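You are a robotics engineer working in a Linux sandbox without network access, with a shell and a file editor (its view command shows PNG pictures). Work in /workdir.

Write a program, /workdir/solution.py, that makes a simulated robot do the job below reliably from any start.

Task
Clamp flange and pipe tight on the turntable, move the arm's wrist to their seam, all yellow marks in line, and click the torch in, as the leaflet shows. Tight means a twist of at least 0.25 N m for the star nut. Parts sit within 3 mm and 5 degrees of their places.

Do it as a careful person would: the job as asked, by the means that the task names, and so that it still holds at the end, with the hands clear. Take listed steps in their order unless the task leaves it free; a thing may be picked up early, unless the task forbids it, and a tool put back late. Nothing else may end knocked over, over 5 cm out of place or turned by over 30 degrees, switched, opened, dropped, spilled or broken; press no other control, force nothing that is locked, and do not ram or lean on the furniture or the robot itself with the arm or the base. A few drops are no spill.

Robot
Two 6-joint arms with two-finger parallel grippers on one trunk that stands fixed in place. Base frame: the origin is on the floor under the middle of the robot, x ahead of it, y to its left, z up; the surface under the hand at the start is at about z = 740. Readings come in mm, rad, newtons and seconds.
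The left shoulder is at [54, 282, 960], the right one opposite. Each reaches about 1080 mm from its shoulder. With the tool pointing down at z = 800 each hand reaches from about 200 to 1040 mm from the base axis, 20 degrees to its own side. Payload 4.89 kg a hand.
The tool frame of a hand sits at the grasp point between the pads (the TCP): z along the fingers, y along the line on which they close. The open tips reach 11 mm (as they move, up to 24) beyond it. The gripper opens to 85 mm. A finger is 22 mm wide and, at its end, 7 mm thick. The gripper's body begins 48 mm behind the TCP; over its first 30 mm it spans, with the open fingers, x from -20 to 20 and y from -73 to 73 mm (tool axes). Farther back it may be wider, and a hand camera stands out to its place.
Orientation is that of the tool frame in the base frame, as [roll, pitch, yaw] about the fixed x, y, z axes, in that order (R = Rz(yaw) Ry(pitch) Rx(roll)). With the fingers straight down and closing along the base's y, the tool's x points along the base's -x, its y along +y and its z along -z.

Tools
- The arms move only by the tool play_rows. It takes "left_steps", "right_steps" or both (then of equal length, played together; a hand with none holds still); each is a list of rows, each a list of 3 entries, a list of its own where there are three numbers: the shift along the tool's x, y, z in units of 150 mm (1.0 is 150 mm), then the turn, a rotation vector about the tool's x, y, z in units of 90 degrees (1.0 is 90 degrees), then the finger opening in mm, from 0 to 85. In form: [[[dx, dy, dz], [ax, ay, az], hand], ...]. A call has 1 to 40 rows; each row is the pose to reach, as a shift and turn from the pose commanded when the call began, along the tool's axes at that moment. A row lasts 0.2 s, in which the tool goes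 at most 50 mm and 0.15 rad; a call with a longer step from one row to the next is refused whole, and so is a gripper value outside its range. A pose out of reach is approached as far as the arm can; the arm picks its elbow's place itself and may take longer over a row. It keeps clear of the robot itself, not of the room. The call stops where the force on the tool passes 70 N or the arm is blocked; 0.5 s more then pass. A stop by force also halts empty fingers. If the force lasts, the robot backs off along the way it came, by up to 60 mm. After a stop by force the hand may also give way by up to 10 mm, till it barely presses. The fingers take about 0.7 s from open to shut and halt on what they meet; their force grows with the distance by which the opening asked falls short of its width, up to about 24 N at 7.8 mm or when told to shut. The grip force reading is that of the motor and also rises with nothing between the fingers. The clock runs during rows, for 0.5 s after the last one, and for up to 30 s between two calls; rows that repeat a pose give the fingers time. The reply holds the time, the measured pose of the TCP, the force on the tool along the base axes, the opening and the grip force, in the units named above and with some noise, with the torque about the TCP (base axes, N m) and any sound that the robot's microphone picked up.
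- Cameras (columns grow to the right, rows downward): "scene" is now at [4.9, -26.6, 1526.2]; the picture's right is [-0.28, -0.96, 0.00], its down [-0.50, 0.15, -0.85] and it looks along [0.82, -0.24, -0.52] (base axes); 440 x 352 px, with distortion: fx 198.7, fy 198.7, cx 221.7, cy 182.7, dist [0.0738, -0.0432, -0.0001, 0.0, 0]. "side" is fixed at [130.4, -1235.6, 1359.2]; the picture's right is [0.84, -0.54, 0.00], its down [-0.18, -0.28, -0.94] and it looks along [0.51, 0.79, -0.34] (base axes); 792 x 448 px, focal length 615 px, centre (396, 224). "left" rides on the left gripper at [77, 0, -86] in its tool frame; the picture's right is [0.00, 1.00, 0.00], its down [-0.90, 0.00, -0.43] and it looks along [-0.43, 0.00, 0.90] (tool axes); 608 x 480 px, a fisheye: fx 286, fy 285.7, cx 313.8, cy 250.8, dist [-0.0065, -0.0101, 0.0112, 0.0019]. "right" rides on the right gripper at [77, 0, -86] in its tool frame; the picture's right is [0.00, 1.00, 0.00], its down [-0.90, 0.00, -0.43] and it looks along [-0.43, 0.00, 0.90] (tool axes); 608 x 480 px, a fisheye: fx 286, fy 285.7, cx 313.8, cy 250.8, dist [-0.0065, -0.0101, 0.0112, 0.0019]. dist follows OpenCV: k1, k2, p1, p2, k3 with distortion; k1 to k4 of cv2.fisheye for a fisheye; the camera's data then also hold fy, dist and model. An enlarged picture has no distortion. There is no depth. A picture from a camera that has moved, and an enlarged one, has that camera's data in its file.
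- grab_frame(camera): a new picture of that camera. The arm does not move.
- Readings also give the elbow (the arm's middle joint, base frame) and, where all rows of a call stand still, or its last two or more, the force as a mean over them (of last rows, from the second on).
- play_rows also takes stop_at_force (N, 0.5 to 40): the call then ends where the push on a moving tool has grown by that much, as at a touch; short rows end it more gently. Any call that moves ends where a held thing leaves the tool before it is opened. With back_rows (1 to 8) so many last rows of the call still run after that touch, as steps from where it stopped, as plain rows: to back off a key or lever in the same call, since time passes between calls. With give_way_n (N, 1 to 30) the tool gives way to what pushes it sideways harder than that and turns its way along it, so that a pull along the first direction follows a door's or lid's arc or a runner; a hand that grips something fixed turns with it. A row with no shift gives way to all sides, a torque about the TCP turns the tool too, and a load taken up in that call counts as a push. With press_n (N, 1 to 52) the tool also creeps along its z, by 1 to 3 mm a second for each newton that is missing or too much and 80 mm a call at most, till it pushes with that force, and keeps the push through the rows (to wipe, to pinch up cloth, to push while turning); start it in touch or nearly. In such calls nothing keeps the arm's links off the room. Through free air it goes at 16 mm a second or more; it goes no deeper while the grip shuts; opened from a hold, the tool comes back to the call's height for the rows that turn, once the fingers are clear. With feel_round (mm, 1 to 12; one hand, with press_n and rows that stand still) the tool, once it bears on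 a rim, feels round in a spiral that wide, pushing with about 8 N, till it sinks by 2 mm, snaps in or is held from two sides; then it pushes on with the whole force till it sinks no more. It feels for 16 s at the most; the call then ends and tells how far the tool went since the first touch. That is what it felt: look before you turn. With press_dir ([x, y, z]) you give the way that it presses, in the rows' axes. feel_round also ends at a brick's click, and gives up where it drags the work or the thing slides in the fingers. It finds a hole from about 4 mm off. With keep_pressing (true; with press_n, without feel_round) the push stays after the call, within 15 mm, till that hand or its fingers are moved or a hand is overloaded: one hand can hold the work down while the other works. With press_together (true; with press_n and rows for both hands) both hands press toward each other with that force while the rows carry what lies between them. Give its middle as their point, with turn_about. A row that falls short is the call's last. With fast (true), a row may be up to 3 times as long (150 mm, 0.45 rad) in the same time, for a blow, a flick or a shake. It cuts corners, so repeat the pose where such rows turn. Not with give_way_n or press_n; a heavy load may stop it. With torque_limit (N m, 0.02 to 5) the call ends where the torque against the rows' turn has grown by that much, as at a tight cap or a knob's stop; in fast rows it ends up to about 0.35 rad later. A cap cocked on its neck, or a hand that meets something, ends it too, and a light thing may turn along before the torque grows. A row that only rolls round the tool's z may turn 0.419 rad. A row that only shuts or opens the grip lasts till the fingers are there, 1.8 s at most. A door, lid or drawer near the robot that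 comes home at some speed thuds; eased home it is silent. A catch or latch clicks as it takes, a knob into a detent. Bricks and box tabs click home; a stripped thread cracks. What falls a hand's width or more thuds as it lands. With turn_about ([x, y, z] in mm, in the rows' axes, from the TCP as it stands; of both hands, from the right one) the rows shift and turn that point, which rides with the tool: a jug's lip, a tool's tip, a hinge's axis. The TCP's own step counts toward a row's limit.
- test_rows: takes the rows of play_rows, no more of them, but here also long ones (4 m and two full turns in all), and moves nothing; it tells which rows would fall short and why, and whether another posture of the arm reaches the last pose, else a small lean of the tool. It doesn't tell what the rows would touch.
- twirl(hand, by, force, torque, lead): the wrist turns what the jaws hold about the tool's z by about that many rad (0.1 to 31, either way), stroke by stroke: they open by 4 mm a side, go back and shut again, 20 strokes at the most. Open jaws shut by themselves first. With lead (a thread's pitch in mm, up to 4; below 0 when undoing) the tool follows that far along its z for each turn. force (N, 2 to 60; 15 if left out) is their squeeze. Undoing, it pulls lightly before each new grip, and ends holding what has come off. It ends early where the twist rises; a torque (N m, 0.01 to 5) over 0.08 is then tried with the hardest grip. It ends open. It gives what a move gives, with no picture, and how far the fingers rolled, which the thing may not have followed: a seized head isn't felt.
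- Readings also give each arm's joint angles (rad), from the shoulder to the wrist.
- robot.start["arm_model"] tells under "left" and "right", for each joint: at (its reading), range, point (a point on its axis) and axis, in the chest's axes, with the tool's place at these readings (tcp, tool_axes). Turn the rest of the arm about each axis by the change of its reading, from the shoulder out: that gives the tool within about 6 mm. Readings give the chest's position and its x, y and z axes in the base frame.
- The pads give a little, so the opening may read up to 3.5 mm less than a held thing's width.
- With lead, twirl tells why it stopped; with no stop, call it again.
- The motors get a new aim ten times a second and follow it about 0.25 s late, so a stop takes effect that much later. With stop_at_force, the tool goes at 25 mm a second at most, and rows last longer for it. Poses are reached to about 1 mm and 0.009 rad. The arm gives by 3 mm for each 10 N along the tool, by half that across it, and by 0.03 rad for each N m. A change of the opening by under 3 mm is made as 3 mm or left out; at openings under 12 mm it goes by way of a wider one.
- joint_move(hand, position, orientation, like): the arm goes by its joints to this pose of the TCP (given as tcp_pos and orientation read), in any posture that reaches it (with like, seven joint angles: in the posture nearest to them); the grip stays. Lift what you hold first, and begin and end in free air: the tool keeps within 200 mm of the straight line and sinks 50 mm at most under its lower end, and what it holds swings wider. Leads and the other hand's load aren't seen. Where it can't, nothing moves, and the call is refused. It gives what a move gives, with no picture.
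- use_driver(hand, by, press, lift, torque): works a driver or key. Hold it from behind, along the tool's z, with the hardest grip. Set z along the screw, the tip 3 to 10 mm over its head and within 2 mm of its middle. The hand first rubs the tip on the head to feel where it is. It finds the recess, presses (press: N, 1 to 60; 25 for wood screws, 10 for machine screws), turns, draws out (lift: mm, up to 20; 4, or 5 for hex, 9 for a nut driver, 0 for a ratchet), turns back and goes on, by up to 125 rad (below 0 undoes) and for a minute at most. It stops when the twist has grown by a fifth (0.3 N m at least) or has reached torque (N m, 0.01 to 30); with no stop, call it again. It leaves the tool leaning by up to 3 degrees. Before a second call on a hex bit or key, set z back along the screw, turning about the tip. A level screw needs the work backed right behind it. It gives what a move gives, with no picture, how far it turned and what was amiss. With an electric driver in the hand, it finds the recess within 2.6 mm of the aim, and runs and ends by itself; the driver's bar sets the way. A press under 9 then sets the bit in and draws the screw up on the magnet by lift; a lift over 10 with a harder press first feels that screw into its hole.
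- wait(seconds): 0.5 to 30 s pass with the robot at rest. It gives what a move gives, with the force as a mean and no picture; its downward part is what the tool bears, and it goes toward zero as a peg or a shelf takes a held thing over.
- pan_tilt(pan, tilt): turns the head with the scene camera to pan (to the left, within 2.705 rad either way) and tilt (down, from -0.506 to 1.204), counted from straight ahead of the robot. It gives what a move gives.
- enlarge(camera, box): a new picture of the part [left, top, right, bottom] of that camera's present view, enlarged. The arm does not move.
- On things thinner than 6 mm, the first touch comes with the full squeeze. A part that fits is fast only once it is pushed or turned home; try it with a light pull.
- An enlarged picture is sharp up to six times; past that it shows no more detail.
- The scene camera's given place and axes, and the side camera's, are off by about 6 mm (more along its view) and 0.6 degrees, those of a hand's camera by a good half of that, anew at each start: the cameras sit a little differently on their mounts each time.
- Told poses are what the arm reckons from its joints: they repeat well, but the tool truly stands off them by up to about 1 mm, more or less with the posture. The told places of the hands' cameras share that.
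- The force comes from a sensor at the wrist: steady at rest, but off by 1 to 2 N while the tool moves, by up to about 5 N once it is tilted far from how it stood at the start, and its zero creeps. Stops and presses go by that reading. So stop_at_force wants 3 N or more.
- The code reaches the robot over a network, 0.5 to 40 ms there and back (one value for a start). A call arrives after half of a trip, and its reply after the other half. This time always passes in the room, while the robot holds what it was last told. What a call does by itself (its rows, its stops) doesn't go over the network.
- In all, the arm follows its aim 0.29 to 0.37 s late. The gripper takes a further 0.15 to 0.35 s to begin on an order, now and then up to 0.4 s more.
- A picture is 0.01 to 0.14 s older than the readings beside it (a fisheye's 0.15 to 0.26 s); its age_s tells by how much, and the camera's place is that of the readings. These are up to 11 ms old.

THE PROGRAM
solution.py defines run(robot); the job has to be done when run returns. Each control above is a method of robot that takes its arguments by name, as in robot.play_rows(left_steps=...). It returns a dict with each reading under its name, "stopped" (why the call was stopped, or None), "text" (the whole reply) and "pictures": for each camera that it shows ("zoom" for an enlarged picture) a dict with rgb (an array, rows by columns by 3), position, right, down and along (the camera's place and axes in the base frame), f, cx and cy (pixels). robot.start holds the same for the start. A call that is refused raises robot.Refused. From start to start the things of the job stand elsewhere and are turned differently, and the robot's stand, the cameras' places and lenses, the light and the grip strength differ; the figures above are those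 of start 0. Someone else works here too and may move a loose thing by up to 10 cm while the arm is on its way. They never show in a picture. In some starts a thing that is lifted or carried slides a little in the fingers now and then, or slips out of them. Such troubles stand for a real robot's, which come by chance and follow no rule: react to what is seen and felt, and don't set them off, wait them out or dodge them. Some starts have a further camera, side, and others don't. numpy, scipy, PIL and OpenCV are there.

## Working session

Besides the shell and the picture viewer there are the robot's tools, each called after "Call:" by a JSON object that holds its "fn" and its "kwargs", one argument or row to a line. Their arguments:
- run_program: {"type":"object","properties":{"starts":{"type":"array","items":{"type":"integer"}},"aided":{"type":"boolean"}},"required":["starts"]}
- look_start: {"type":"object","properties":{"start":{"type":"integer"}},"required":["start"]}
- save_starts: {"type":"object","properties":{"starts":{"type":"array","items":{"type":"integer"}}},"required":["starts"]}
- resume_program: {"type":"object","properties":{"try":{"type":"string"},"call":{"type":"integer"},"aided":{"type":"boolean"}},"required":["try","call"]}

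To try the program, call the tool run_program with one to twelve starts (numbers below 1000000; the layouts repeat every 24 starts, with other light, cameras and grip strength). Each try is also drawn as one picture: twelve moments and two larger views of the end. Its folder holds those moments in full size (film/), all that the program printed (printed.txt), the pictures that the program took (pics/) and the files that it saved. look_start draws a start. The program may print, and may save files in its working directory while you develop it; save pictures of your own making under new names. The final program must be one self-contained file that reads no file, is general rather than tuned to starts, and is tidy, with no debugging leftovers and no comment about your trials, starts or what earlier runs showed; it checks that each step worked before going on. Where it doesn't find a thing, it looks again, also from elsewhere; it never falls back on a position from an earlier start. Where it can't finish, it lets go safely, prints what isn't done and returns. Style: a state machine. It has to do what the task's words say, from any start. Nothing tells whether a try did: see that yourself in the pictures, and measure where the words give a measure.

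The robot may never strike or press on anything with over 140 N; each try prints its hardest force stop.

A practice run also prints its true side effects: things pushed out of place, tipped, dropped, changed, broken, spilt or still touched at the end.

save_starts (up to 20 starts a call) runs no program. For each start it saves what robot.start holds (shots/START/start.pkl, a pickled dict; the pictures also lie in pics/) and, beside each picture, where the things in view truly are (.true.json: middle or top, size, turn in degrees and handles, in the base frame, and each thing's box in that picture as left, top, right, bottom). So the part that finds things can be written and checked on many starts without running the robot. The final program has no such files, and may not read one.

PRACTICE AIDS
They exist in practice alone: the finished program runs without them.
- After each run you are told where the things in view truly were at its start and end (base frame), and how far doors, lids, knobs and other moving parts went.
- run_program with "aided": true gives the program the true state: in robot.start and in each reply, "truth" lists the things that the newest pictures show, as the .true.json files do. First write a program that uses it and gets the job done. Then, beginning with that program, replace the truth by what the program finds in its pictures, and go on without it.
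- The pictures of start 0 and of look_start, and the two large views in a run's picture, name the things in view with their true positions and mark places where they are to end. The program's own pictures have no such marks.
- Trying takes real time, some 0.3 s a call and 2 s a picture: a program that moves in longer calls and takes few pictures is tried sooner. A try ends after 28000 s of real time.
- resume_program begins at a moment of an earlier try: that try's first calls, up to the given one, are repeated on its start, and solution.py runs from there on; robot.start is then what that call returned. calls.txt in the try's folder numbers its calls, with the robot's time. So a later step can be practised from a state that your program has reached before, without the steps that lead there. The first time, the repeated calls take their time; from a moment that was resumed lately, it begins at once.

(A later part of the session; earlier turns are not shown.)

```bash
cd /workdir && cat src/a_geometry.py src/b_models.py
```

```text
"""Sets up the pipe-weld trainer as its leaflet shows.

The mandrel, flange, pipe, washer and star nut go onto the turntable's stud, the nut is
tightened, the wrist, forearm and upper arm are turned to their yellow marks, and the torch is
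clicked into the wrist. Things are found by fitting their outlines to the pictures of the hand
cameras. Lengths are in mm, angles in degrees, and "height" counts from the bench top.
"""
import collections
import functools
import itertools
from dataclasses import dataclass

import cv2
import numpy as np
from scipy.spatial.transform import Rotation

X, Y, Z = np.eye(3)
BENCH = 740.0


# ---------------------------------------------------------------------------- geometry

def length(v):
    return np.sqrt(np.einsum("...i,...i", v, v))


def unit(v):
    v = np.asarray(v, float)
    return v / (length(v)[..., None] + 1e-12)


def cross(a, b):
    return np.array([a[1] * b[2] - a[2] * b[1], a[2] * b[0] - a[0] * b[2], a[0] * b[1] - a[1] * b[0]])


def spin(vector):
    """The rotation matrix of a rotation vector in degrees."""
    return cv2.Rodrigues(np.radians(np.asarray(vector, float)))[0]


def turn(axis, angle):
    return spin(unit(axis) * angle)


def angle_between(a, b):
    return np.degrees(np.arccos(np.clip(unit(a) @ unit(b), -1, 1)))


def angle_of(R):
    return np.degrees(np.arccos(np.clip((np.trace(R) - 1) / 2, -1, 1)))


def swing(a, b):
    """The rotation vector that takes direction a to direction b by the shortest way."""
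    return unit(cross(a, b)) * angle_between(a, b)


def on_bench(point, height=0.0):
    return np.array([point[0], point[1], BENCH + height])


class Pose:
    def __init__(self, p=(0, 0, 0), R=np.eye(3)):
        self.p, self.R = np.asarray(p, float), R
        self.x, self.y, self.z = R.T

    def __matmul__(self, other):
        return Pose(self.at(other.p), self.R @ other.R)

    def at(self, local):
        return self.p + np.asarray(local, float) @ self.R.T

    def local(self, points):
        return (points - self.p) @ self.R

    def inverse(self):
        return Pose(-self.p @ self.R, self.R.T)

    def shifted(self, shift):
        return Pose(self.p + shift, self.R)

    def turned(self, vector, about):
        R = spin(vector)
        return Pose(about + R @ (self.p - about), R @ self.R)


def about_axis(pose, bearing):
    return pose @ Pose(R=turn(Z, bearing))


# ---------------------------------------------------------------------------- shapes
# A body is a list of (shape, pose). Each shape answers in its own frame.

def ring(radius, height, count, lobes=0.0):
    """Points and tangents round a circle, or round a six-lobed star with notches that deep."""
    angle = (np.arange(count + 1)[:, None] + [0, 0.01]) * 2 * np.pi / count
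    r = radius - lobes * (1 - np.abs(np.cos(3 * angle)))
    points = np.stack([r * np.cos(angle), r * np.sin(angle), np.full_like(r, height)], -1)[:-1]
    return points[:, 0], unit(points[:, 1] - points[:, 0])


class Lathe:
    """A solid of revolution about z, given by (height, radius) pairs from the bottom up."""

    def __init__(self, colour, profile, bores=(), lobes=0.0):
        self.colour, self.lobes = colour, lobes
        bottom, top = profile[0][0], profile[-1][0]
        spans = [(*a, *b) for a, b in zip(profile, profile[1:]) if b[0] > a[0]]
        self.walls = [s for s in spans if s[2] - s[0] >= 4 and not lobes]
        self.cores = [(h0, h1, min(r0, r1) - lobes) for h0, r0, h1, r1 in spans]
        self.hulls = np.array([(h0, h1, max(r0, r1)) for h0, r0, h1, r1 in spans])
        self.middle = Z * (bottom + top) / 2
        self.extent = np.hypot((top - bottom) / 2, self.hulls[:, 2].max())
        path = np.array([(bottom, 0), *profile, (top, 0)], float)
        circles = [b for a, b, c in zip(path, path[1:], path[2:]) if angle_between(b - a, c - b) > 35]
        circles += [(h, r) for r in bores for h in (bottom, top)]
        self.rims = [ring(r, h, int(np.clip(3 * r, 16, 72)), lobes) for h, r in circles if r > 2]
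        skin = []
        for h0, r0, h1, r1 in spans:
            count = round((h1 - h0) / 7)
            for t in (np.arange(count) + 0.5) / max(count, 1):
                points = ring(r0 + t * (r1 - r0) - lobes / 2, h0 + t * (h1 - h0), 12)[0]
                skin.append((points, unit(points * [1, 1, 0])))
        inner = max((r for r in bores if r < profile[-1][1] - 4), default=0)    # a thin tube's mouth counts as a face
        faces = [(bottom, inner, profile[0][1]), (top, profile[-1][1], inner)]
        faces += [(a[0], a[1], b[1]) for a, b in zip(profile, profile[1:]) if a[0] == b[0]]
        for h, below, above in faces:
            if abs(below - above) > 3:
                skin.append((ring((below + above) / 2, h, 12)[0], np.tile(Z * np.sign(below - above), (12, 1))))
        self.skin = [np.vstack(column) for column in zip(*skin)]

    def edges(self, eye):
        lines = []
        for points, tangents in self.rims:
            facing = ((eye - points) * np.cross(tangents, Z)).sum(1) > 0
            near_end = (points[:, 2] > self.middle[2]) == (eye[2] > self.middle[2])
            lines.append((points[facing | near_end], tangents[facing | near_end]) if self.lobes else (points, tangents))
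        azimuth, distance = np.arctan2(eye[1], eye[0]), np.hypot(eye[0], eye[1]) + 1e-9
        for h0, r0, h1, r1 in self.walls:
            cosine = (r0 + (r1 - r0) * (eye[2] - h0) / (h1 - h0)) / distance
            if abs(cosine) < 0.97:
                t = np.linspace(0.1, 0.9, int(np.clip((h1 - h0) / 2, 3, 20)))[:, None]
                for a in azimuth + np.arccos(cosine) * np.array([1, -1]):
                    out = np.array([np.cos(a), np.sin(a), 0])
                    along = (r1 - r0) * out + (h1 - h0) * Z
                    lines.append((r0 * out + h0 * Z + t * along, np.tile(unit(along), (len(t), 1))))
        return [np.vstack(column) for column in zip(*lines)]

    def hides(self, points, eye):
        ray = eye - points + 1e-9
        a, b = (ray[:, :2] ** 2).sum(1), (ray[:, :2] * points[:, :2]).sum(1)
        c = (points[:, :2] ** 2).sum(1)
        hidden = np.zeros(len(points), bool)
        for h0, h1, r in self.cores:
            root = np.sqrt(np.maximum(b * b - a * (c - (r - 0.25) ** 2), 0))
            ends = (np.array([[h0 + 0.25], [h1 - 0.25]]) - points[:, 2]) / ray[:, 2]
            enter = np.maximum(np.maximum((-b - root) / a, ends.min(0)), 0)
            hidden |= enter < np.minimum(np.minimum((-b + root) / a, ends.max(0)), 1)
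        return hidden

    def distance(self, points):
        h0, h1, r = self.hulls.T[:, :, None]
        side = np.hypot(points[:, 0], points[:, 1]) - r
        end = np.maximum(h0 - points[:, 2], points[:, 2] - h1)
        outside = np.hypot(np.maximum(side, 0), np.maximum(end, 0))
        return (outside + np.minimum(np.maximum(side, end), 0)).min(0)

    def cloud(self):
        return np.vstack([ring(r, h, 12)[0] for h0, h1, r in self.hulls
                          for h in np.linspace(h0, h1, 2 + int((h1 - h0) / 12))])


class Block:
    """A box between two corners. Only the rim of its top counts as an outline, and only if asked."""

    def __init__(self, colour, xs, ys, zs, outlined=False):
        self.colour, self.outlined = colour, outlined
        self.low, self.high = np.sort(np.array([xs, ys, zs], float)).T
        self.middle, self.extent = (self.low + self.high) / 2, length(self.high - self.low) / 2
        top = np.array([self.low + (self.high - self.low) * [u, v, 1]
                        for u in (0.1, 0.3, 0.7, 0.9) for v in (0.1, 0.3, 0.7, 0.9)])
        self.skin = [top, np.tile(Z, (len(top), 1))]

    def edges(self, eye):
        corners = self.low + (self.high - self.low) * np.array([[0, 0, 1], [1, 0, 1], [1, 1, 1], [0, 1, 1]])
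        t = np.linspace(0.05, 0.95, 30 if self.outlined else 0)[:, None]
        lines = [(a + t * (b - a), np.tile(unit(b - a), (len(t), 1)))
                 for a, b in zip(corners, np.roll(corners, 1, 0))]
        return [np.vstack(column) for column in zip(*lines)]

    def hides(self, points, eye):
        ends = (np.array([self.low + 0.25, self.high - 0.25])[:, None] - points) / (eye - points + 1e-9)
        return np.maximum(ends.min(0).max(1), 0) < np.minimum(ends.max(0).min(1), 1)

    def distance(self, points):
        beyond = np.maximum(self.low - points, points - self.high)
        return length(np.maximum(beyond, 0)) + np.minimum(beyond.max(1), 0)

    def cloud(self):
        counts = 2 + ((self.high - self.low) / 13).astype(int)
        grid = np.array(list(itertools.product(*map(range, counts)))) / (counts - 1)
        return self.low + grid[((grid == 0) | (grid == 1)).any(1)] * (self.high - self.low)


def placed(shapes, pose=Pose()):
    return [(shape, pose) for shape in shapes]


def cloud(body):
    return np.vstack([pose.at(shape.cloud()) for shape, pose in body])


def bounds(body):
    """The middles and radii of balls round the body's shapes."""
    return (np.array([pose.p + pose.R @ shape.middle for shape, pose in body]),
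            np.array([shape.extent for shape, _ in body]))


def hidden(points, eye, body):
    """Which of the points the body hides from the eye."""
    result = np.zeros(len(points), bool)
    if len(points):
        rays = unit(points - eye)
        mean = unit(rays.mean(0))
        fan = np.arccos(min((rays @ mean).min(), 1))
        middles, extents = bounds(body)
        ways = middles - eye
        sizes = extents / length(ways)
        near = (sizes >= 1) | (np.arccos(np.clip(unit(ways) @ mean, -1, 1)) < fan + np.arcsin(np.minimum(sizes, 1)))
        for shape, pose in itertools.compress(body, near):
            result |= shape.hides(pose.local(points), pose.local(eye))
    return result


def clearance(points, body, enough=30.0):
    """The least distance from the points to the body, up to a distance that is enough."""
    middles, extents = bounds(body)
    gaps = np.sqrt(np.maximum((points ** 2).sum(1) - 2 * middles @ points.T + (middles ** 2).sum(1)[:, None], 0))
    gaps -= extents[:, None]
    least = enough
    for (shape, pose), gap, nearest in zip(body, gaps, gaps.min(1)):
        if nearest < least:
            least = min(least, shape.distance(pose.local(points[gap < least])).min())
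    return least


# ---------------------------------------------------------------------------- the hand

CAMERA = Pose([76.7, 0, -86], np.array([[0, 1, 0], [-0.9026, 0, -0.4305], [-0.4305, 0, 0.9026]]).T)
HOUSING = [Block(None, (-28, 28), (-50, 50), (-100, -80)),
           Block(None, (66, 102), (-14, 14), (-128, -88)),
           Block(None, (-57, -25), (-20, 20), (-128, -83)),
           Lathe(None, [(-300, 60), (-190, 60), (-190, 42), (-100, 42)])]


def tip_reach(opening):
    """How far the finger tips stand beyond the TCP."""
    return np.interp(opening, [0, 15, 27, 40, 58, 70, 85], [24.4, 24.7, 24, 22.7, 19.7, 16.5, 11.2])


@functools.lru_cache(maxsize=None)
def fingers(opening):
    tip, half = tip_reach(opening), opening / 2
    shapes = [Block(None, (-21, 21), (-63 - opening / 8, 63 + opening / 8), (-90, -47))]
    for side in (1, -1):
        shapes += [Block(None, (-11, 11), (side * half, side * (half + 8)), (tip - 18, tip)),
                   Block(None, (-11, 11), (side * half, side * (half + 13)), (tip - 38, tip - 18)),
                   Block(None, (-20, 20), (side * (half + 1), side * min(half + 34, 73)), (-48, tip - 38))]
    return shapes


@functools.lru_cache(maxsize=None)
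def hand_cloud(opening):
    return cloud(placed(fingers(opening) + HOUSING))


# ---------------------------------------------------------------------------- the loose things

@dataclass(frozen=True, eq=False)
class Thing:
    """A loose thing. Its z axis points up when it is in place; the torch's points to its tail."""
    name: str
    shapes: list
    colour: str             # what gives it away on the bench
    cue: float              # where along its axis that colour is
    width: float            # across the place where it is gripped to be fitted
    waists: tuple           # where along its axis it can be gripped when it lies, and how wide it is there
    rests: tuple            # the tilts at which it can come to rest, the wanted one first
    grips: tuple = ()       # the grips in which it is fitted: the fingers' slant and place along its axis
    seat: float = 0.0       # its height on the turntable
    guide: float = 0.0      # the height of the top of what it slides onto
    bearings: tuple = (0,)  # the turns about its axis that look different
    leans: tuple = tuple(range(7, 90, 10))      # the tilts at which it may lean on something

    def body(self, pose):
        return placed(self.shapes, pose)

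    def points(self):
        return cloud(placed(self.shapes))

    def middle(self):
        return (self.points.min(0) + self.points.max(0)) / 2

    def radius(self):
        return length(self.points - self.middle).max()

    def resting(self, point, tilt, yaw=0.0, bearing=0.0):
        """Its pose when it rests at that tilt with its cue over the point."""
        R = turn(Z, yaw) @ turn(Y, tilt) @ turn(Z, bearing)
        return Pose(point - self.cue * R[:, 2] * [1, 1, 0] - Z * (self.points @ R[2]).min(), R)


STUD_TOP = 160.5
MANDREL = Thing("mandrel", [Lathe("copper", [(0, 23.4), (0.5, 23.9), (7.5, 23.9), (8, 23.4), (8, 13.3), (34, 13.3),
                                            (36, 11.3)], [5.25])],
                "copper", cue=14, width=26.7, waists=((29, 26.7), (34, 26.7), (4, 47.8)), rests=(0, 112, 180),
                grips=((25, 29), (12, 39), (0, 39)), seat=67, guide=STUD_TOP, leans=range(7, 180, 10))
FLANGE = Thing("flange", [Lathe("steel", [(0, 28.4), (0.5, 28.9), (11.5, 28.9), (12, 28.4)], [13.6])],
               "steel", cue=6, width=58, waists=((14, 58),), rests=(0, 90),
               grips=((25, 16), (32, 16), (12, 16), (0, 16)), seat=75, guide=103)
PIPE = Thing("pipe", [Lathe("iron", [(0, 16.8), (50, 16.8)], [13.6])],
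             "iron", cue=25, width=33.7, waists=((25, 33.7),), rests=(0, 90),
             grips=((12, 34), (25, 34), (0, 34)), seat=87, guide=103, leans=(7, 17, 73, 83))
WASHER = Thing("washer", [Lathe("brass", [(0, 19.45), (0.5, 19.95), (9.5, 19.95), (10, 19.45)], [5.25])],
               "brass", cue=5, width=40, waists=((14, 40),), rests=(0, 90),
               grips=((12, 16), (0, 16), (25, 16)), seat=137, guide=STUD_TOP)
NUT = Thing("star nut", [Lathe("red", [(14, 20.1), (15, 21.1), (27.7, 21.1), (29, 19.5), (30, 14)], lobes=3.5),
                         Lathe("red", [(0, 10.9), (14, 10.9)], [6.5])],
            "red", cue=18, width=39.5, waists=((22, 39.5), (15, 39.5)), rests=(0, 60, 90, 180),
            grips=((0, 21),), seat=147, guide=STUD_TOP, bearings=(0, 10, 20, 30, 40, 50), leans=range(7, 180, 10))
TORCH = Thing("torch", [Lathe("copper", [(-115, 0.6), (-100, 2.5), (-100, 6.1), (-86, 8.95), (-56, 8.95)]),
                        Lathe("steel", [(-56, 7.05), (-40, 7.05), (-40, 8), (-34, 11), (0, 11), (0, 15.95),
                                        (7.1, 15.95)]),
                        Lathe("iron", [(7.1, 13.45), (62, 13.45), (70, 10.2)]), Lathe("brass", [(70, 6.8), (76, 6.8)])],
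              "copper", cue=-76, width=26.9, waists=((28, 26.9), (50, 26.9), (-22, 22), (-68, 17.9)), rests=(90,),
              guide=100, grips=tuple((slant, along) for along in (28, 42, 55) for slant in (90, 75, 105, 60, 120)),
              leans=range(65, 120, 10))
PARTS = [MANDREL, FLANGE, PIPE, WASHER, NUT]
REVERSIBLE = [FLANGE, PIPE, WASHER]

STAND = Thing("torch stand", [Lathe("iron", [(4, 18), (122, 18)], [12.8]), Block(None, (-12, 12), (-52, 52), (0, 7)),
                              Block("plate", (-30, 30), (-30, 30), (0, 4), outlined=True)],
              "iron", cue=0, width=36, waists=(), rests=(0,), leans=range(0))
LEAFLET = [Block("paper", (0, 298), (-210, 210), (-3, 0), outlined=True)]


# ---------------------------------------------------------------------------- the rig

STUD = Pose([-100, 210, 0])
PLATE = Block("plate", (-170, 45), (-50, 285), (0, 8), outlined=True)
COLUMN = Lathe(None, [(8, 34), (21, 34), (21, 18), (180.5, 18), (180.5, 35.5), (187.3, 35.5)])
DRIVE = [Block("green", (-50, 50), (-50, 50), (8, 54)), Block(None, (50, 125), (-21, 21), (8, 52))]
TURNTABLE = Lathe(None, [(58.5, 44.8), (67, 44.8), (67, 4.85), (STUD_TOP - 1, 4.85), (STUD_TOP, 4)])
HUB = Lathe("teal", [(188, 22), (215, 22)])
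UPPER_LINK = Block("teal", (0, 120), (-14, 14), (191, 213))
ELBOW = [Lathe("teal", [(148, 20.5), (180.5, 20.5)]), Lathe(None, [(180.5, 35.5), (187.3, 35.5)]),
         Block("teal", (0, 60), (-11, 11), (150, 172))]
WRIST_DIAL = [Lathe(None, [(-40.5, 18), (-32, 18)]), Lathe("teal", [(-32, 18), (-22, 18)])]
SOCKET = Lathe("teal", [(-15, 18), (15, 18)], [12.6])
HANDLE_STEM = Lathe(None, [(18, 3.5), (36, 3.5)])
UPPER_KNOB = Lathe("red", [(215, 8), (224, 11), (249.3, 11), (252.3, 8)])
FORE_KNOB = Lathe("red", [(172, 8), (181, 11), (207, 11), (210, 8)])
WRIST_KNOB = Lathe("red", [(36, 6.5), (37.5, 8), (68.5, 8), (70, 6.5)])
COLLAR_TOP = np.array([-8.0, 27.9])     # of the torch in the socket: ahead of and above the wrist's axis
BENCH_TOP = Block(None, (-345, 390), (-480, 780), (-40, 0))
FLOORS = [BENCH_TOP, PLATE, *STAND.shapes[1:]]
BENCH_BACK = [Block(None, (240, 390), (-480, 780), (0, 120)), Block(None, (370, 400), (-480, 780), (0, 500))]


@dataclass(frozen=True, eq=False)
class Joint:
    name: str
    index: int
    goal: float             # where its yellow marks are in line
    detents: range
    knob: Lathe
    width: float
    grip: float             # how far along the knob's axis it is gripped
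    lag: float              # how far it stays behind the hand that turns it


DETENT_PULL = 2.0           # from how far a detent draws its joint in
WRIST = Joint("wrist", 2, 45, range(0, 61, 15), WRIST_KNOB, width=16, grip=54, lag=2)
FOREARM = Joint("forearm", 1, 90, range(15, 121, 15), FORE_KNOB, width=22, grip=202, lag=3)
UPPER_ARM = Joint("upper arm", 0, 0, range(-15, 106, 15), UPPER_KNOB, width=22, grip=240, lag=0.3)
JOINTS = [UPPER_ARM, FOREARM, WRIST]


class Rig:
    """The turntable and the teaching arm, with the origin on the bench under the column."""

    def __init__(self, base, angles):
        self.base, self.angles = base, np.array(angles, float)
        self.stud = base @ STUD
        self.upper = base @ Pose(R=turn(Z, 90 + angles[0]))
        self.fore = self.upper @ Pose([120, 0, 0], turn(Z, angles[1]))
        self.socket = self.fore @ Pose([100, 0, 161], turn(X, -angles[2]))
        self.knobs = [self.upper @ Pose([120, 0, 0]), self.fore @ Pose([48.2, 0, 0]),
                      self.socket @ Pose(R=turn(X, -90))]

    def changed(self, shift=np.zeros(3), yaw=0.0, bends=np.zeros(3)):
        return Rig(Pose(self.base.p + shift, turn(Z, yaw) @ self.base.R), self.angles + bends)

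    def bent(self, joint, angle):
        return self.changed(bends=np.eye(3)[joint.index] * (angle - self.angles[joint.index]))

    def fixed(self):
        return placed([PLATE, COLUMN], self.base) + placed([TURNTABLE, *DRIVE], self.stud)

    def arm(self):
        return (placed([HUB, UPPER_LINK], self.upper) + placed([HUB, *ELBOW], self.fore)
                + placed(WRIST_DIAL, self.socket @ Pose(R=turn(Y, 90)))
                + [(SOCKET, self.socket), (HANDLE_STEM, self.knobs[2])]
                + [(joint.knob, pose) for joint, pose in zip(JOINTS, self.knobs)])

    def body(self):
        return self.fixed() + self.arm()
```

```bash
cd /workdir && cat src/c_vision.py src/e_hand.py
```

```text
# ---------------------------------------------------------------------------- pictures

# Colours are told apart by their hue, saturation and lightness against the grey of the rig's plate.
COLOURS = {"red": [(-33, 5), (0.45, 9), (-9, 9)], "copper": [(-58, -33), (0.42, 9), (-9, 9)],
           "brass": [(-90, -62), (0.48, 9), (-9, 9)], "green": [(-130, -92), (0.15, 0.6), (-0.4, 9)],
           "teal": [(-180, -130), (0.17, 9), (-9, 0.2)], "steel": [(-180, 180), (0, 0.14), (-0.4, 9)],
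           "plate": [(-180, 180), (0, 0.15), (-0.6, 0.33)], "iron": [(-180, 180), (0, 0.36), (-9, -0.1)],
           "paper": [(-180, 180), (0, 0.14), (-0.05, 9)]}
USUAL_GREY = np.array([135.0, 139, 143])


class View:
    """A picture of a hand camera, with the camera's pose and the fingers that stand in its way."""

    def __init__(self, picture, tool, opening, mount, grey):
        self.lens, self.tool, self.grey = picture, tool, grey
        self.rgb = np.asarray(picture["rgb"], np.float32)
        self.smooth = cv2.GaussianBlur(self.rgb, (0, 0), 1.0)
        self.size = np.array(self.rgb.shape[1::-1])
        self.told = Pose(tool.at(CAMERA.p), np.array([picture[k] for k in ("right", "down", "along")]).T)
        self.fingers = placed(fingers(round(opening)), tool)
        self.calibrate(mount)

    def calibrate(self, mount):
        self.camera = self.told @ Pose(mount[:3], spin(mount[3:]))

    def tints(self):
        red, green, blue = np.log((cv2.GaussianBlur(self.rgb, (0, 0), 0.7) + 8) / (self.grey + 8)).transpose(2, 0, 1)
        u, v = red - green - 0.04, blue - green + 0.04
        shade = np.dstack([np.degrees(np.arctan2(v, u)), np.hypot(u, v), (red + green + blue) / 3])
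        return {name: np.float32(cv2.inRange(shade, *np.transpose(limits)) > 0) for name, limits in COLOURS.items()}

    @functools.lru_cache(maxsize=4)
    def ridges(self, blur):
        """How clear an edge there is near each pixel, for eight directions of its normal."""
        image = cv2.GaussianBlur(self.rgb, (0, 0), blur)
        across, down = (cv2.Sobel(image, -1, *order) * blur / 8 for order in ((1, 0), (0, 1)))
        slopes = [length(across * np.cos(a) + down * np.sin(a)) for a in np.arange(8) * np.pi / 8]
        return np.array([np.tanh(np.maximum(slopes[k] - slopes[k - 4], 0) / 12) for k in range(8)], np.float32)

    def pixels(self, points):
        return project(self.lens, self.camera.local(points))

    def scale(self, point):
        """Pixels to the mm at that point."""
        return self.lens["f"] / length(point - self.camera.p)

    def shows(self, points, blockers, margin=3):
        pixels = self.pixels(points)
        inside = ((pixels > margin) & (pixels < self.size - 1 - margin)).all(1)
        inside &= unit(self.camera.local(points))[:, 2] > 0.55
        inside[inside] = ~hidden(points[inside], self.camera.p, list(blockers) + self.fingers)
        return inside

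    def outline(self, body, blockers=()):
        """The body's visible edges: their points on each shape, and all their pixels and normals."""
        edges = [shape.edges(pose.local(self.camera.p)) for shape, pose in body]
        points = np.vstack([pose.at(e[0]) for (_, pose), e in zip(body, edges)])
        tangents = np.vstack([e[1] @ pose.R.T for (_, pose), e in zip(body, edges)])
        seen = self.shows(points, body + list(blockers))
        pixels = self.pixels(points[seen])
        along = unit(self.pixels(points[seen] + 0.05 * tangents[seen]) - pixels)
        picks = np.split(seen, np.cumsum([len(e[0]) for e in edges])[:-1])
        return [e[0][pick] for e, pick in zip(edges, picks)], pixels, along[:, ::-1] * [-1, 1]

    def surface(self, body, blockers=()):
        """Points on the body's visible faces, by their colour."""
        faces = {}
        for shape, pose in body:
            points, normals = pose.at(shape.skin[0]), shape.skin[1] @ pose.R.T
            points = points[(unit(self.camera.p - points) * normals).sum(1) > 0.4]
            points = points[self.shows(points, body + list(blockers))]
            if len(points) and shape.colour:
                faces.setdefault(shape.colour, []).append(points)
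        return {colour: np.vstack(points) for colour, points in faces.items()}

    def spots(self, points):
        """The rows and columns in which the points show."""
        pixels = np.clip(self.pixels(points.reshape(-1, 3)).round(), 0, self.size - 1).astype(int)
        return pixels[:, 1].reshape(points.shape[:-1]), pixels[:, 0].reshape(points.shape[:-1])

    def colouring(self, body, shifts, blockers=()):
        """For each shift of the body, the share of its visible faces that have their colour."""
        hits = [self.tints[colour][self.spots(points + shifts[:, None])]
                for colour, points in self.surface(body, blockers).items()]
        return np.hstack(hits).mean(1) if hits else np.zeros(len(shifts))

    def likeness(self, body, shifts, slack, blockers=()):
        """For each shift of the body, how well it suits the picture if it may be off by the slack."""
        edges, _, normals = self.outline(body, blockers)
        points = np.vstack([pose.at(p) for (_, pose), p in zip(body, edges)])
        if len(points) < 20:
            return np.zeros(len(shifts))
        some = np.linspace(0, len(points) - 1, min(len(points), 160)).astype(int)
        ways = np.round(np.arctan2(normals[some, 1], normals[some, 0]) * 8 / np.pi).astype(int) % 8
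        ridges = self.ridges(max(round(slack * self.scale(points[0])), 1))
        edge = ridges[(ways, *self.spots(points[some] + shifts[:, None]))].sum(1) / (len(some) + 8)
        return edge + 0.4 * self.colouring(body, shifts, blockers)

    def snap(self, pixels, normals, width):
        """How far along each normal the nearest clear edge lies, and how much to trust it."""
        steps = np.arange(-width - 1, width + 1.01, 0.5)
        along = normals[:, ::-1] * [1, -1]
        strip = 0
        for side in (-2, 0, 2):
            at = (pixels[:, None] + steps[:, None] * normals[:, None] + side * along[:, None]).astype(np.float32)
            strip = strip + cv2.remap(self.smooth, at[..., 0], at[..., 1], cv2.INTER_CUBIC,
                                      borderMode=cv2.BORDER_REPLICATE) / 3
        slope = length(strip[:, 2:] - strip[:, :-2])
        before, here, after, steps = slope[:, :-2], slope[:, 1:-1], slope[:, 2:], steps[2:-2]
        merit = np.minimum(here, 25) * np.exp(-0.5 * (steps / (0.6 * width)) ** 2)
        merit *= (here >= before) & (here > after) & (here > 3)
        best = np.arange(len(pixels)), merit.argmax(1)
        bend = np.minimum(before[best] - 2 * here[best] + after[best], -1e-6)
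        offset = steps[best[1]] + np.clip(0.25 * (before[best] - after[best]) / bend, -0.5, 0.5)
        return offset, np.minimum(here[best] / 12, 1) * (merit[best] > 0)

    def support(self, body, blockers=()):
        """The share of the body's visible outline, by length, that lies on an edge in the picture."""
        _, pixels, normals = self.outline(body, blockers)
        if len(pixels) < 20:
            return 0.0
        offset, trust = self.snap(pixels, normals, 4)
        scale = self.scale(body[0][1].p)
        _, cells, crowds = np.unique(pixels // (3 * scale), axis=0, return_inverse=True, return_counts=True)
        hits = (np.abs(offset) < 0.7 + 0.25 * scale) * np.minimum(2 * trust, 1)
        return float(np.average(hits, weights=1 / crowds[cells.ravel()]))

    def quality(self, body, blockers=()):
        """How surely the body is there, from 0 to 1.5, by its edges and its colours."""
        return self.support(body, blockers) + 0.5 * self.colouring(body, np.zeros((1, 3)), blockers)[0]


def project(lens, points):
    """The pixels of points that are given in the camera's frame."""
    across, depth = points[:, :2], points[:, 2]
    if lens.get("model") == "fisheye":
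        angle = np.arctan2(length(across), depth)
        radius = angle * np.polyval([*lens["dist"][::-1], 1], angle ** 2)
        across = unit(across) * radius[:, None]
    else:
        across = across / np.maximum(depth, 1)[:, None]
    return across * [lens["f"], lens.get("fy", lens["f"])] + [lens["cx"], lens["cy"]]


def lattice(reach, pitch, axes=(X, Y)):
    steps = np.arange(-(reach // pitch), reach // pitch + 1) * pitch
    return np.array(list(itertools.product(steps, repeat=len(axes)))) @ np.array(axes)


def match(view, guesses, build, shifts, slack, blockers=()):
    """The guess, and the shift of its body, that suit the picture best, and how well."""
    scores = np.array([view.likeness(build(guess), shifts, slack, blockers) for guess in guesses])
    best, shift = np.unravel_index(scores.argmax(), scores.shape)
    return guesses[best], shifts[shift], scores.max()


def fit(views, build, spread, widths, blockers=()):
    """The parameters at which build(parameters, view) gives a body that lies on the views' edges.

    The parameters start at zero and are expected to stay within about their spread. The widths
    are the search widths for edges, in pixels, from round to round.
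    """
    spread = np.asarray(spread, float)
    x = np.zeros(len(spread))
    for width in widths:
        rows, gaps, trusts = [], [], []
        for view in views:
            points, pixels, normals = view.outline(build(x, view), blockers)
            if not len(pixels):
                continue
            columns = []
            for step in np.eye(len(x)) * 0.02:
                moved = np.vstack([pose.at(p) for (_, pose), p in zip(build(x + step, view), points)])
                columns.append(((view.pixels(moved) - pixels) * normals).sum(1) / 0.02)
            gap, trust = view.snap(pixels, normals, width)
            rows.append(np.array(columns).T), gaps.append(gap), trusts.append(trust)
        if not rows:
            break
        slopes, gap, trust = np.vstack(rows), np.concatenate(gaps), np.concatenate(trusts)
        prior = (max(width / 2, 2) / spread) ** 2
        change = np.zeros(len(x))
        for softness in np.geomspace(width, max(width / 6, 0.5), 6):
            weight = trust ** 2 / (1 + ((gap - slopes @ change) / softness) ** 2)
            weighted = slopes.T * weight
            change = np.linalg.solve(weighted @ slopes + np.diag(prior), weighted @ gap - prior * x)
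        x += change
    return x


# ---------------------------------------------------------------------------- moving a hand

DOWN = np.diag([-1.0, 1, -1])
UPPER_ARM_LENGTH, FOREARM_LENGTH, LINK_RADIUS = 425.0, 392.2, 55.0
WRIST_BACK, WRIST_AHEAD, WRIST_ASIDE = 242.0, 99.7, 133.5
MOST_STRETCH, MOST_ROLL = 814.0, 168.0


class Mishap(Exception):
    """A step has not gone as planned."""


@dataclass
class Load:
    thing: Thing
    pose: Pose              # in the tool's frame
    width: float


class Hand:
    """One arm: its readings, its kinematics, its camera and its plain moves."""

    def __init__(self, robot, side):
        self.robot, self.side = robot, side
        self.inward = 1 if side == "right" else -1
        self.shoulder = np.add(robot.start["chest position"], robot.start["arm_model"][side]["point"][0])
        self.lens = robot.start["pictures"][side]
        self.mount, self.grey = np.zeros(6), USUAL_GREY
        self.grip, self.load = 85, None
        self.slipped_at = None      # the pose of the last load when it left the fingers
        self.read(robot.start)
        self.aim = self.pose

    def read(self, reply):
        readings = {key[len(self.side) + 1:]: value for key, value in reply.items() if key.startswith(self.side)}
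        self.pose = Pose(readings["tcp_pos"], Rotation.from_euler("xyz", readings["orientation"]).as_matrix())
        self.force = np.array(readings.get("mean force", readings["wrist_force"]))
        self.torque = np.array(readings["wrist_torque"])
        self.opening, self.reply, self.settled = readings["opening"], reply, False

    def heard(self, sound):
        return any("heard" in line and sound in line for line in self.reply["text"].splitlines())

    # kinematics

    def wrist(self, p, z):
        """The wrist's centre from the shoulder, the normal of the arm's plane and the fifth joint's axis."""
        centre = p - WRIST_BACK * z - self.shoulder
        azimuth = np.arctan2(centre[1], centre[0]) - np.arcsin(
            self.inward * min(WRIST_ASIDE / length(centre[:2]), 1))
        normal = np.array([-np.sin(azimuth), np.cos(azimuth), 0])
        return centre, normal, unit(cross(z, normal))

    def roll(self, pose):
        axis = self.wrist(pose.p, pose.z)[2]
        return np.degrees(np.arctan2(axis @ pose.y, -axis @ pose.x))

    def rolled(self, p, z, roll=0.0):
        """The tool's pose with the last joint at that angle; at 0 the camera is on the shoulder's side."""
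        x = turn(z, roll) @ -self.wrist(p, z)[2]
        return Pose(p, np.array([x, cross(z, x), z]).T)

    def leaning(self, p, lean, roll=0.0):
        """A pose with the fingers down and leaning away from the shoulder by that angle."""
        away = unit((p - self.shoulder) * [1, 1, 0])
        return self.rolled(p, turn(cross(away, Z), lean) @ -Z, roll)

    def links(self, pose):
        """Points along the forearm and the wrist, or None if the arm can't take that pose."""
        centre, normal, axis = self.wrist(pose.p, pose.z)
        bend = centre - WRIST_AHEAD * axis
        end = bend - self.inward * WRIST_ASIDE * normal
        stretch = length(end)
        if not 280 < stretch < MOST_STRETCH or abs(pose.z @ normal) > 0.88 or abs(self.roll(pose)) > MOST_ROLL:
            return None
        cosine = (UPPER_ARM_LENGTH ** 2 + stretch ** 2 - FOREARM_LENGTH ** 2) / (2 * UPPER_ARM_LENGTH * stretch)
        elbow = turn(normal, -np.degrees(np.arccos(cosine))) @ unit(end) * UPPER_ARM_LENGTH
        return self.shoulder + np.vstack([np.linspace(elbow, end, 12), np.linspace(end, bend, 4),
                                          np.linspace(bend, centre, 4)])

    def reaches(self, pose, spare=0.0):
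        """Whether the arm can take the pose, and go that much farther."""
        return all(self.links(pose.shifted(k * unit(pose.p - self.shoulder))) is not None for k in {0, spare})

    def eased(self, pose, about):
        """The pose, leaned about that point by the few degrees that it takes to come within reach."""
        side = unit(cross(pose.p - self.shoulder, Z))
        poses = (pose.turned(lean * side, about) for lean in np.arange(0, 4.1, 0.5))
        return next((leaned for leaned in poses if self.reaches(leaned, spare=4)), pose)

    def between(self, a, b, step, turn_step=7.0):
        """Poses from a to b on a straight line, with the last joint staying within its range."""
        rolls, tilt = (self.roll(a), self.roll(b)), swing(a.z, b.z)
        count = 1 + int(max(length(b.p - a.p) / step, angle_of(a.R.T @ b.R) / turn_step))
        while True:
            poses = [self.rolled(a.p + t * (b.p - a.p), spin(t * tilt) @ a.z, np.interp(t, (0, 1), rolls))
                     for t in np.linspace(0, 1, count + 1)]
            if all(angle_of(p.R.T @ q.R) < turn_step + 1 for p, q in zip(poses, poses[1:])) or count > 200:
                return poses[1:]
            count += 2

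    # moves

    def move(self, *goals, step=40, rest=0, grip=None, **options):
        """Goes through the goals in rows of that length, and rests for some rows. True if it was stopped."""
        poses = []
        for a, b in zip((self.aim, *goals), goals):
            poses += poses[-1:] + self.between(a, b, step)
        self.grip = self.grip if grip is None else grip
        return self.follow(poses + [goals[-1]] * rest, **options)

    def follow(self, poses, **options):
        """Plays one row for each pose. True if it was stopped."""
        while poses:
            near = list(itertools.takewhile(lambda p: angle_of(self.aim.R.T @ p.R) < 160, poses[:40]))
            poses = poses[len(near):]
            if self.play(near, **options):
                return True
        return False

    def play(self, poses, **options):
        steps = [self.aim.inverse() @ pose for pose in poses]
        rows = [[(s.p / 150).tolist(), (Rotation.from_matrix(s.R).as_rotvec(degrees=True) / 90).tolist(),
                 float(self.grip)] for s in steps]
        self.read(self.robot.play_rows(**{self.side + "_steps": rows}, **options))
        stopped = bool(self.reply["stopped"])
        astray = length(self.pose.p - poses[-1].p) > 2.5 and length(self.force) < 8
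        self.aim = self.pose if stopped or astray or "press_n" in options else poses[-1]
        self.mind_load()
        return stopped

    def mind_load(self):
        if self.load and self.opening < self.load.width - 10:
            load, self.load = self.load, None
            self.slipped_at = self.pose @ load.pose
            raise Mishap(f"the {load.thing.name} slipped out")

    def travel(self, *goals, **options):
        """A move through free air, and a short one after it if it has ended a little off."""
        stopped = self.move(*goals, **options)
        if not stopped and 6 < length(self.pose.p - goals[-1].p) < 20:
            stopped = self.move(goals[-1], **options)
        if stopped or length(self.pose.p - goals[-1].p) > 6:
            raise Mishap(f"the {self.side} hand didn't get through: {self.reply['stopped'] or 'it fell short'}")

    def set_fingers(self, opening):
        self.load = None
        self.move(self.aim, grip=opening)

    def settle(self):
        """Lets the arm come to rest, as the pictures are older than the readings."""
        if not self.settled:
            self.read(self.robot.wait(seconds=0.5))
            self.settled = True
            self.mind_load()

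    # pictures

    def look(self):
        self.settle()
        picture = self.robot.grab_frame(camera=self.side)["pictures"][self.side]
        return View(picture, self.pose, self.opening, self.mount, self.grey)

    def look_at(self, point, radius):
        """An enlarged picture of what lies within that radius of the point."""
        self.settle()
        seen = (self.pose @ CAMERA).local(point)
        size = np.array(self.lens["rgb"].shape[1::-1])
        half = np.clip(self.lens["f"] * radius / length(seen), 51, 200)
        middle = np.clip(project(self.lens, seen[None])[0], half, size - half)
        box = [int(v) for v in (*(middle - half), *(middle + half))]
        picture = self.robot.enlarge(camera=self.side, box=box)["pictures"]["zoom"]
        return View(picture, self.pose, self.opening, self.mount, self.grey)
```

```bash
cd /workdir && cat src/d_scene.py
```

```text
# ---------------------------------------------------------------------------- finding things

LIKELY = 0.55                   # a likeness that is worth a close look
TORCH_IN = 4.0                  # within how many mm of its seat the torch is ready to be clicked in
SURE, CLEAR = 0.95, 1.25        # a quality that will do, and one that leaves no room for a better guess


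def nudged(pose, x, frame=np.eye(3)):
    """The pose, shifted by the first three numbers and turned by the last three, along the frame's axes."""
    return pose.turned(frame @ x[3:6], pose.p).shifted(frame @ x[:3])


def widths_for(view, point, doubt):
    """Search widths in pixels that start wide enough for a doubt of so many mm."""
    return np.geomspace(max(doubt * view.scale(point), 4), 2.5, 5).round()


def plate_colour(view, rig):
    """The grey of the rig's plate as this camera shows it."""
    points = PLATE.middle + lattice(180, 6)
    points = rig.base.at(points[PLATE.distance(points) < 0] + 4 * Z)
    points = points[view.shows(points, rig.body())]
    return np.median(view.smooth[view.spots(points)], axis=0) if len(points) > 50 else view.grey


def patches(view, colour, middle, blockers):
    """The places on the bench, round the middle, where a patch of the colour stands out."""
    points = on_bench(middle, 12) + lattice(640, 5)
    tinted = view.tints[colour][view.spots(points)].reshape(round(len(points) ** 0.5), -1)
    contrast = cv2.GaussianBlur(tinted, (0, 0), 3) - cv2.GaussianBlur(tinted, (0, 0), 9)
    peaks = points[((contrast == cv2.dilate(contrast, np.ones((9, 9)))) & (contrast > 0.04)).ravel()]
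    return peaks[view.shows(peaks, blockers)]


def find_rig(view):
    """The rig with its joints at their detents, or None."""
    spots = [on_bench(view.tool.p + [ahead, aside, 0]) for ahead in (130, 280, 430) for aside in range(-450, 451, 150)]
    rough = [match(view, [Rig(Pose(spot, turn(Z, yaw)), [90, 45, 0]) for spot in spots], Rig.fixed, lattice(75, 7.5), 4)
             for yaw in range(-28, 29, 7)]
    best, found = 0.45, None
    for rig, shift, _ in sorted(rough, key=lambda guess: -guess[2])[:4]:
        guesses = [rig.changed(shift, yaw) for yaw in range(-6, 7, 2)]
        rig, shift, _ = match(view, guesses, Rig.fixed, lattice(21, 3), 1.5)
        rig = rig.changed(shift)
        x = fit([view], lambda x, _: rig.changed(x[:3], x[3]).fixed(), [5, 5, 8, 3], (4, 3, 3, 2))
        rig = find_detents(view, rig.changed(x[:3], x[3]))
        if (support := view.support(rig.fixed(), rig.arm())) > best:
            best, found = support, rig.changed(-x[2] * Z)
    note("rig", round(best, 2))
    return found


def find_detents(view, rig):
    for joint in JOINTS * 2:
        guesses = [rig.bent(joint, angle) for angle in joint.detents]
        rig = match(view, guesses, Rig.arm, lattice(4, 2), 2, rig.fixed())[0]
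    return rig


def calibrate(hand, views, rig, rig_doubt):
    """Finds how the hand's camera sits on its mount, and the rig's exact place, from views of the rig."""
    def build(x, view):
        seen_from = view.camera @ (view.told @ Pose(x[:3], spin(x[3:6]))).inverse()
        return [(shape, seen_from @ pose) for shape, pose in rig.changed(x[6:9], x[9]).body()]

    for view in views:
        view.calibrate(np.zeros(6))
    spread = [3, 3, 3, 0.35, 0.35, 0.35] + [rig_doubt * k for k in (1, 1, 0.1, 0.1)]
    x = fit(views, build, spread, (12, 8, 6, 4, 3, 2.5, 2.5))
    hand.mount = x[:6]
    for view in views:
        view.calibrate(hand.mount)
    return rig.changed(x[6:9], x[9])


def in_sight(view, thing, pose, blockers):
    """One if enough of the thing shows in the view to judge it by, and more than one line of it; else less."""
    normals = view.outline(thing.body(pose), blockers)[2]
    roundness = np.linalg.eigvalsh(normals.T @ normals / max(len(normals), 1))[0]
    return min(view.shows(pose.at(thing.points), blockers).mean() / 0.6, roundness / 0.15, 1)


def rough_rests(view, thing, ways, blockers):
    """For each spot and tilt of the ways, and each yaw: the likeness, best first, the place and the angles."""
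    shifts, rests = lattice(66 if thing is STAND else 22, 2), []
    for spot, tilt in ways:
        for yaw in range(0, 360, 4 if thing is TORCH else 15) if tilt % 180 else (0,):
            guesses = [np.array([tilt, yaw, bearing]) for bearing in thing.bearings]
            angles, shift, score = match(view, guesses, lambda angles: thing.body(thing.resting(spot, *angles)),
                                         shifts, 1.5, blockers)
            rests.append((score, spot + shift, angles))
    return sorted(rests, key=lambda rest: -rest[0])


def fine_rests(view, thing, ways, blockers):
    """The likeliest rests whose axes differ, each fitted to the view: its quality, first tilt and pose."""
    axes = []
    for _, point, angles in rough_rests(view, thing, ways, blockers):
        axis = thing.resting(point, *angles).z
        if len(axes) < 10 and all(angle_between(axis, other) > 16 for other in axes):
            axes.append(axis)
            spread = [3, 3, 1, 3, 6, 6] if angles[0] % 180 else [3, 3, 0.1, 0.1, 0.1, 6]
            x = fit([view], lambda x, _: thing.body(thing.resting(point + x[:3], *angles + x[3:])), spread,
                    widths_for(view, point, 4), blockers)
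            pose = thing.resting(point + x[:3], *angles + x[3:])
            yield view.quality(thing.body(pose), blockers) * in_sight(view, thing, pose, blockers), angles[0], pose


class Scene:
    """What is known of the things on the bench."""

    def __init__(self, rig):
        self.rig, self.leaflet = rig, None
        self.loose = {}         # the poses of the things that lie about
        self.fitted = []        # the parts that sit on the stud, and the torch once it is in

    def seat(self, thing):
        if thing is TORCH:
            return self.rig.socket @ Pose(15 * Z)
        return self.rig.stud @ Pose(thing.seat * Z)

    def gap(self, thing, pose):
        """How far out of its seat the thing is at that pose; infinite if it isn't on the way in."""
        offset = self.seat(thing).local(pose.p)
        aside = length(pose.local(self.rig.socket.p)[:2] if thing is TORCH else offset[:2])
        return offset[2] if aside < 12 and offset[2] > -5 else np.inf

    def torch_gap(self):
        """How far out of its seat the torch is; infinite if it isn't known to be in the socket."""
        if TORCH in self.loose:
            return self.gap(TORCH, self.loose[TORCH])
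        return 0 if TORCH in self.fitted else np.inf

    def set_joints(self, angles):
        """Notes new angles of the teaching arm, which takes along a torch that is in its socket."""
        rig = Rig(self.rig.base, angles)
        if TORCH in self.loose and self.torch_gap() < np.inf:
            self.loose[TORCH] = rig.socket @ self.rig.socket.inverse() @ self.loose[TORCH]
        self.rig = rig

    def stack(self):
        return [item for part in self.fitted if part is not TORCH for item in part.body(self.seat(part))]

    def arm(self, rig, without=None):
        carries = without is not TORCH and self.torch_gap() < TORCH_IN
        return rig.arm() + (TORCH.body(rig.socket @ Pose(15 * Z)) if carries else [])

    def clutter(self, without=None):
        body = placed(LEAFLET, self.leaflet) if self.leaflet else []
        return body + [item for thing, pose in self.loose.items() for item in thing.body(pose)
                       if thing is not without and not (thing is TORCH and self.torch_gap() < TORCH_IN)]

    def visible(self, without=None):
        """All that can hide something."""
        return self.rig.fixed() + self.arm(self.rig, without) + self.stack() + self.clutter(without)

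    def floor(self, point):
        """The point of the rig's plate or of the bench's free front part under that point, or None."""
        local = (self.rig.base.local(point) * [1, 1, 0])[None]
        if BENCH_TOP.distance(local - Z)[0] > 0 or BENCH_BACK[0].distance(local + Z)[0] < 0:
            return None
        return on_bench(point, PLATE.high[2] if PLATE.distance(local + Z)[0] < 0 else 0)

    def find_leaflet(self, view):
        def standing(point, yaw, lean):
            return Pose(point, turn(Z, yaw) @ turn(Y, lean - 90))

        sheet, blockers = functools.partial(placed, LEAFLET), self.rig.body()
        guesses = [standing(self.rig.base.at([x, y, 0]), yaw, 23)
                   for yaw in range(-24, 25, 4) for x in (50, 170) for y in range(130, 620, 120)]
        pose, shift, _ = match(view, guesses, sheet, lattice(60, 6), 4, blockers)
        guesses = [standing(pose.p + shift, np.degrees(np.arctan2(-pose.y[0], pose.y[1])) + yaw, lean)
                   for yaw in range(-6, 7, 2) for lean in range(17, 30, 3)]
        pose, shift, score = match(view, guesses, sheet, lattice(21, 3), 2, blockers)
        if score > 0.75:
            self.leaflet = pose.shifted(shift)

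    def search(self, hand, view, thing, thorough=False):
        """Looks closely at the likeliest places for the thing in the view. True if it is at one of them."""
        blockers = self.visible(without=thing)
        spots = list(patches(view, thing.colour, self.rig.base.at(BENCH_TOP.middle), blockers))
        if thorough and thing in (FLANGE, PIPE):
            tiles = PLATE.middle + lattice(180, 36)
            spots += list(self.rig.base.at(tiles[PLATE.distance(tiles) < 0]))
        tilts, places = thing.rests if thorough else thing.rests[:1], []
        for spot in (spot for spot in map(self.floor, spots) if spot is not None):
            score, point, angles = rough_rests(view, thing, itertools.product([spot], tilts), blockers)[0]
            pose = thing.resting(point, *angles)
            places.append((score * in_sight(view, thing, pose, blockers), pose))
        places.sort(key=lambda place: -place[0])
        return any(self.inspect(hand, thing, pose) for score, pose in places[:5 if thorough else 3] if score > LIKELY)

    def review(self, hand, view):
        """Sees whether the parts in the view still lie where they did, and looks anew for those that don't."""
        for part, pose in list(self.loose.items()):
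            if part in PARTS and in_sight(view, part, pose, self.visible(without=part)) == 1:
                del self.loose[part]
                if not self.inspect(hand, part, pose):
                    self.search(hand, view, part, thorough=True)

    def inspect(self, hand, thing, expected):
        """Looks closely where the thing is expected and notes its pose. True if it is there."""
        return self.identify(hand.look_at(expected.at(thing.middle), thing.radius + 22), thing, expected)

    def identify(self, view, thing, expected):
        """Tries the thing as it should rest, then as it can rest, then leaning on what is next to it."""
        blockers, floor = self.visible(without=thing), self.floor(expected.at(thing.middle))
        if floor is None:
            return False
        spot, solids = on_bench(expected.at(thing.cue * Z), floor[2] - BENCH), self.rig.fixed() + self.clutter(thing)
        trials = [[(spot, tilt)] for tilt in thing.rests]
        if clearance(spot[None], solids, 200) < thing.radius + 20:
            trials += [[(on_bench(spot, height), tilt) for tilt in thing.leans] for height in {0, floor[2] - BENCH}]
        best, found = SURE, None
        for ways in trials:
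            for quality, tilt, pose in fine_rests(view, thing, ways, blockers) if best < CLEAR else ():
                gap, leans = clearance(pose.at(thing.points), solids), tilt not in thing.rests
                quality -= 0.1 * (tilt != thing.rests[0]) + 0.05 * leans + 0.2 * (gap < -4 or leans and gap > 5)
                if quality > best:
                    best, found = quality, pose
        note("identify", thing.name, [round(float(best), 2)], *((found.p, found.z) if found else ("none at", spot)))
        if found:
            self.loose[thing] = found
        return bool(found)

    def find_at_seat(self, view, thing):
        """Notes the thing's pose if it is on the stud or in the socket, home, stuck or cocked. True if it is."""
        seat, blockers = self.seat(thing), self.visible(without=thing)
        self.loose.pop(thing, None)
        gaps = np.arange(0, thing.guide - thing.seat + 5, 4)
        straight = [about_axis(seat, bearing).shifted(gap * seat.z) for gap in gaps for bearing in thing.bearings]
        searches = [(straight, lattice(2, 1, [seat.z]), [0.6, 0.6, 2, 1, 1, 6])]
        if thing in (FLANGE, PIPE):
            cocked = [seat @ Pose(gap * Z, turn(turn(Z, way) @ X, tilt))
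                      for gap in gaps for way in range(0, 360, 30) for tilt in (6, 14, 22)]
            searches.append((cocked, lattice(8, 2), [2, 2, 2, 5, 5, 6]))
        if thing is TORCH:
            sagging = [seat.shifted(gap * seat.z).turned(-sag * seat.x, self.rig.socket.p)
                       for gap in gaps for sag in range(3, 50, 3)]
            searches.append((sagging, lattice(4, 2, (seat.x, seat.y)), [2, 2, 2, 2, 3, 6]))
        for guesses, shifts, spread in searches:
            pose, shift, _ = match(view, guesses, thing.body, shifts, 1, blockers)
            pose = pose.shifted(shift)
            x = fit([view], lambda x, _: thing.body(nudged(pose, x, seat.R)), spread,
                    widths_for(view, pose.p, 2.5), blockers)
            pose = nudged(pose, x, seat.R)
            quality = view.quality(thing.body(pose), blockers)
            note("at seat", thing.name, round(quality, 2), seat.local(pose.p), np.round(pose.z, 3).tolist())
            if quality > SURE:
                self.loose[thing] = pose
                return True
        return False

    def read_joints(self, view):
        """The angles of the teaching arm's joints, or None if the view doesn't show them and the wrist's knob."""
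        blockers, sightings = self.rig.fixed() + self.stack() + self.clutter(), []
        near = [angle + np.arange(-4, 5, 2) for angle in self.rig.angles]
        anywhere = [range(joint.detents.start, joint.detents.stop, 3) for joint in JOINTS]
        for ranges, doubt in ((near, 0), (anywhere, 0.05)):
            rig = self.rig
            for joint in JOINTS * 2:
                guesses = [rig.bent(joint, angle) for angle in ranges[joint.index]]
                rig = match(view, guesses, self.arm, np.zeros((1, 3)), 2, blockers)[0]
            x = fit([view], lambda x, _: self.arm(rig.changed(x[3:], bends=x[:3])), [3, 3, 3, 0.3, 0.3, 0.3],
                    widths_for(view, rig.socket.p, 4), blockers)
            rig = rig.changed(x[3:], bends=x[:3])
            support = view.support(self.arm(rig), blockers)
            knob = view.quality([(WRIST_KNOB, rig.knobs[WRIST.index])], blockers + self.arm(rig))
            note("joints", rig.angles, x[3:], round(support, 2), round(knob, 2))
            if support > 0.37 and knob > 0.8:
                sightings.append((support + knob - doubt, rig.angles))
        if not sightings:
            return None
        angles = max(sightings, key=lambda sighting: sighting[0])[1]
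        detents = np.round(angles / 15) * 15
        return np.where(np.abs(angles - detents) < DETENT_PULL, detents, angles)

    def measure_load(self, view, load, mate):
        """Notes how the load sits in the fingers; gives how far off its mate seems in the same view."""
        thing, tool = load.thing, view.tool
        shifts = np.vstack([lattice(12, 1, (tool.x, tool.z)) + k * tool.y for k in (-1, 0, 1)])

        def moved(pose, x):
            return about_axis(nudged(pose, x, tool.R), x[9])

        sightings = []
        for middle in (0, 8, -8, 16, -16, 24, -24):
            guesses = [about_axis((tool @ load.pose).turned((middle + k) * tool.y, tool.at(10 * Z)), bearing)
                       for k in (-3, 0, 3) for bearing in thing.bearings]
            pose, shift, _ = match(view, guesses, thing.body, shifts, 0.7)
            pose = pose.shifted(shift)
            x = fit([view], lambda x, _: thing.body(moved(pose, x)) + [(s, p.shifted(x[6:9])) for s, p in mate],
                    [6, 1, 6, 1, 4, 1, 0.5, 0.5, 0.3, 6], widths_for(view, pose.p, 2))
            sightings.append((view.quality(thing.body(moved(pose, x))) - 0.004 * abs(middle), moved(pose, x), x[6:9]))
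        quality, pose, offset = max(sightings, key=lambda sighting: sighting[0])
        note("load", thing.name, [round(float(s[0]), 2) for s in sightings], "moved", (tool.inverse() @ pose).p - load.pose.p,
             tool.R.T @ swing((tool @ load.pose).z, pose.z), "mate", offset)
        if quality > SURE - 0.1:
            load.pose = tool.inverse() @ pose
        return offset
```

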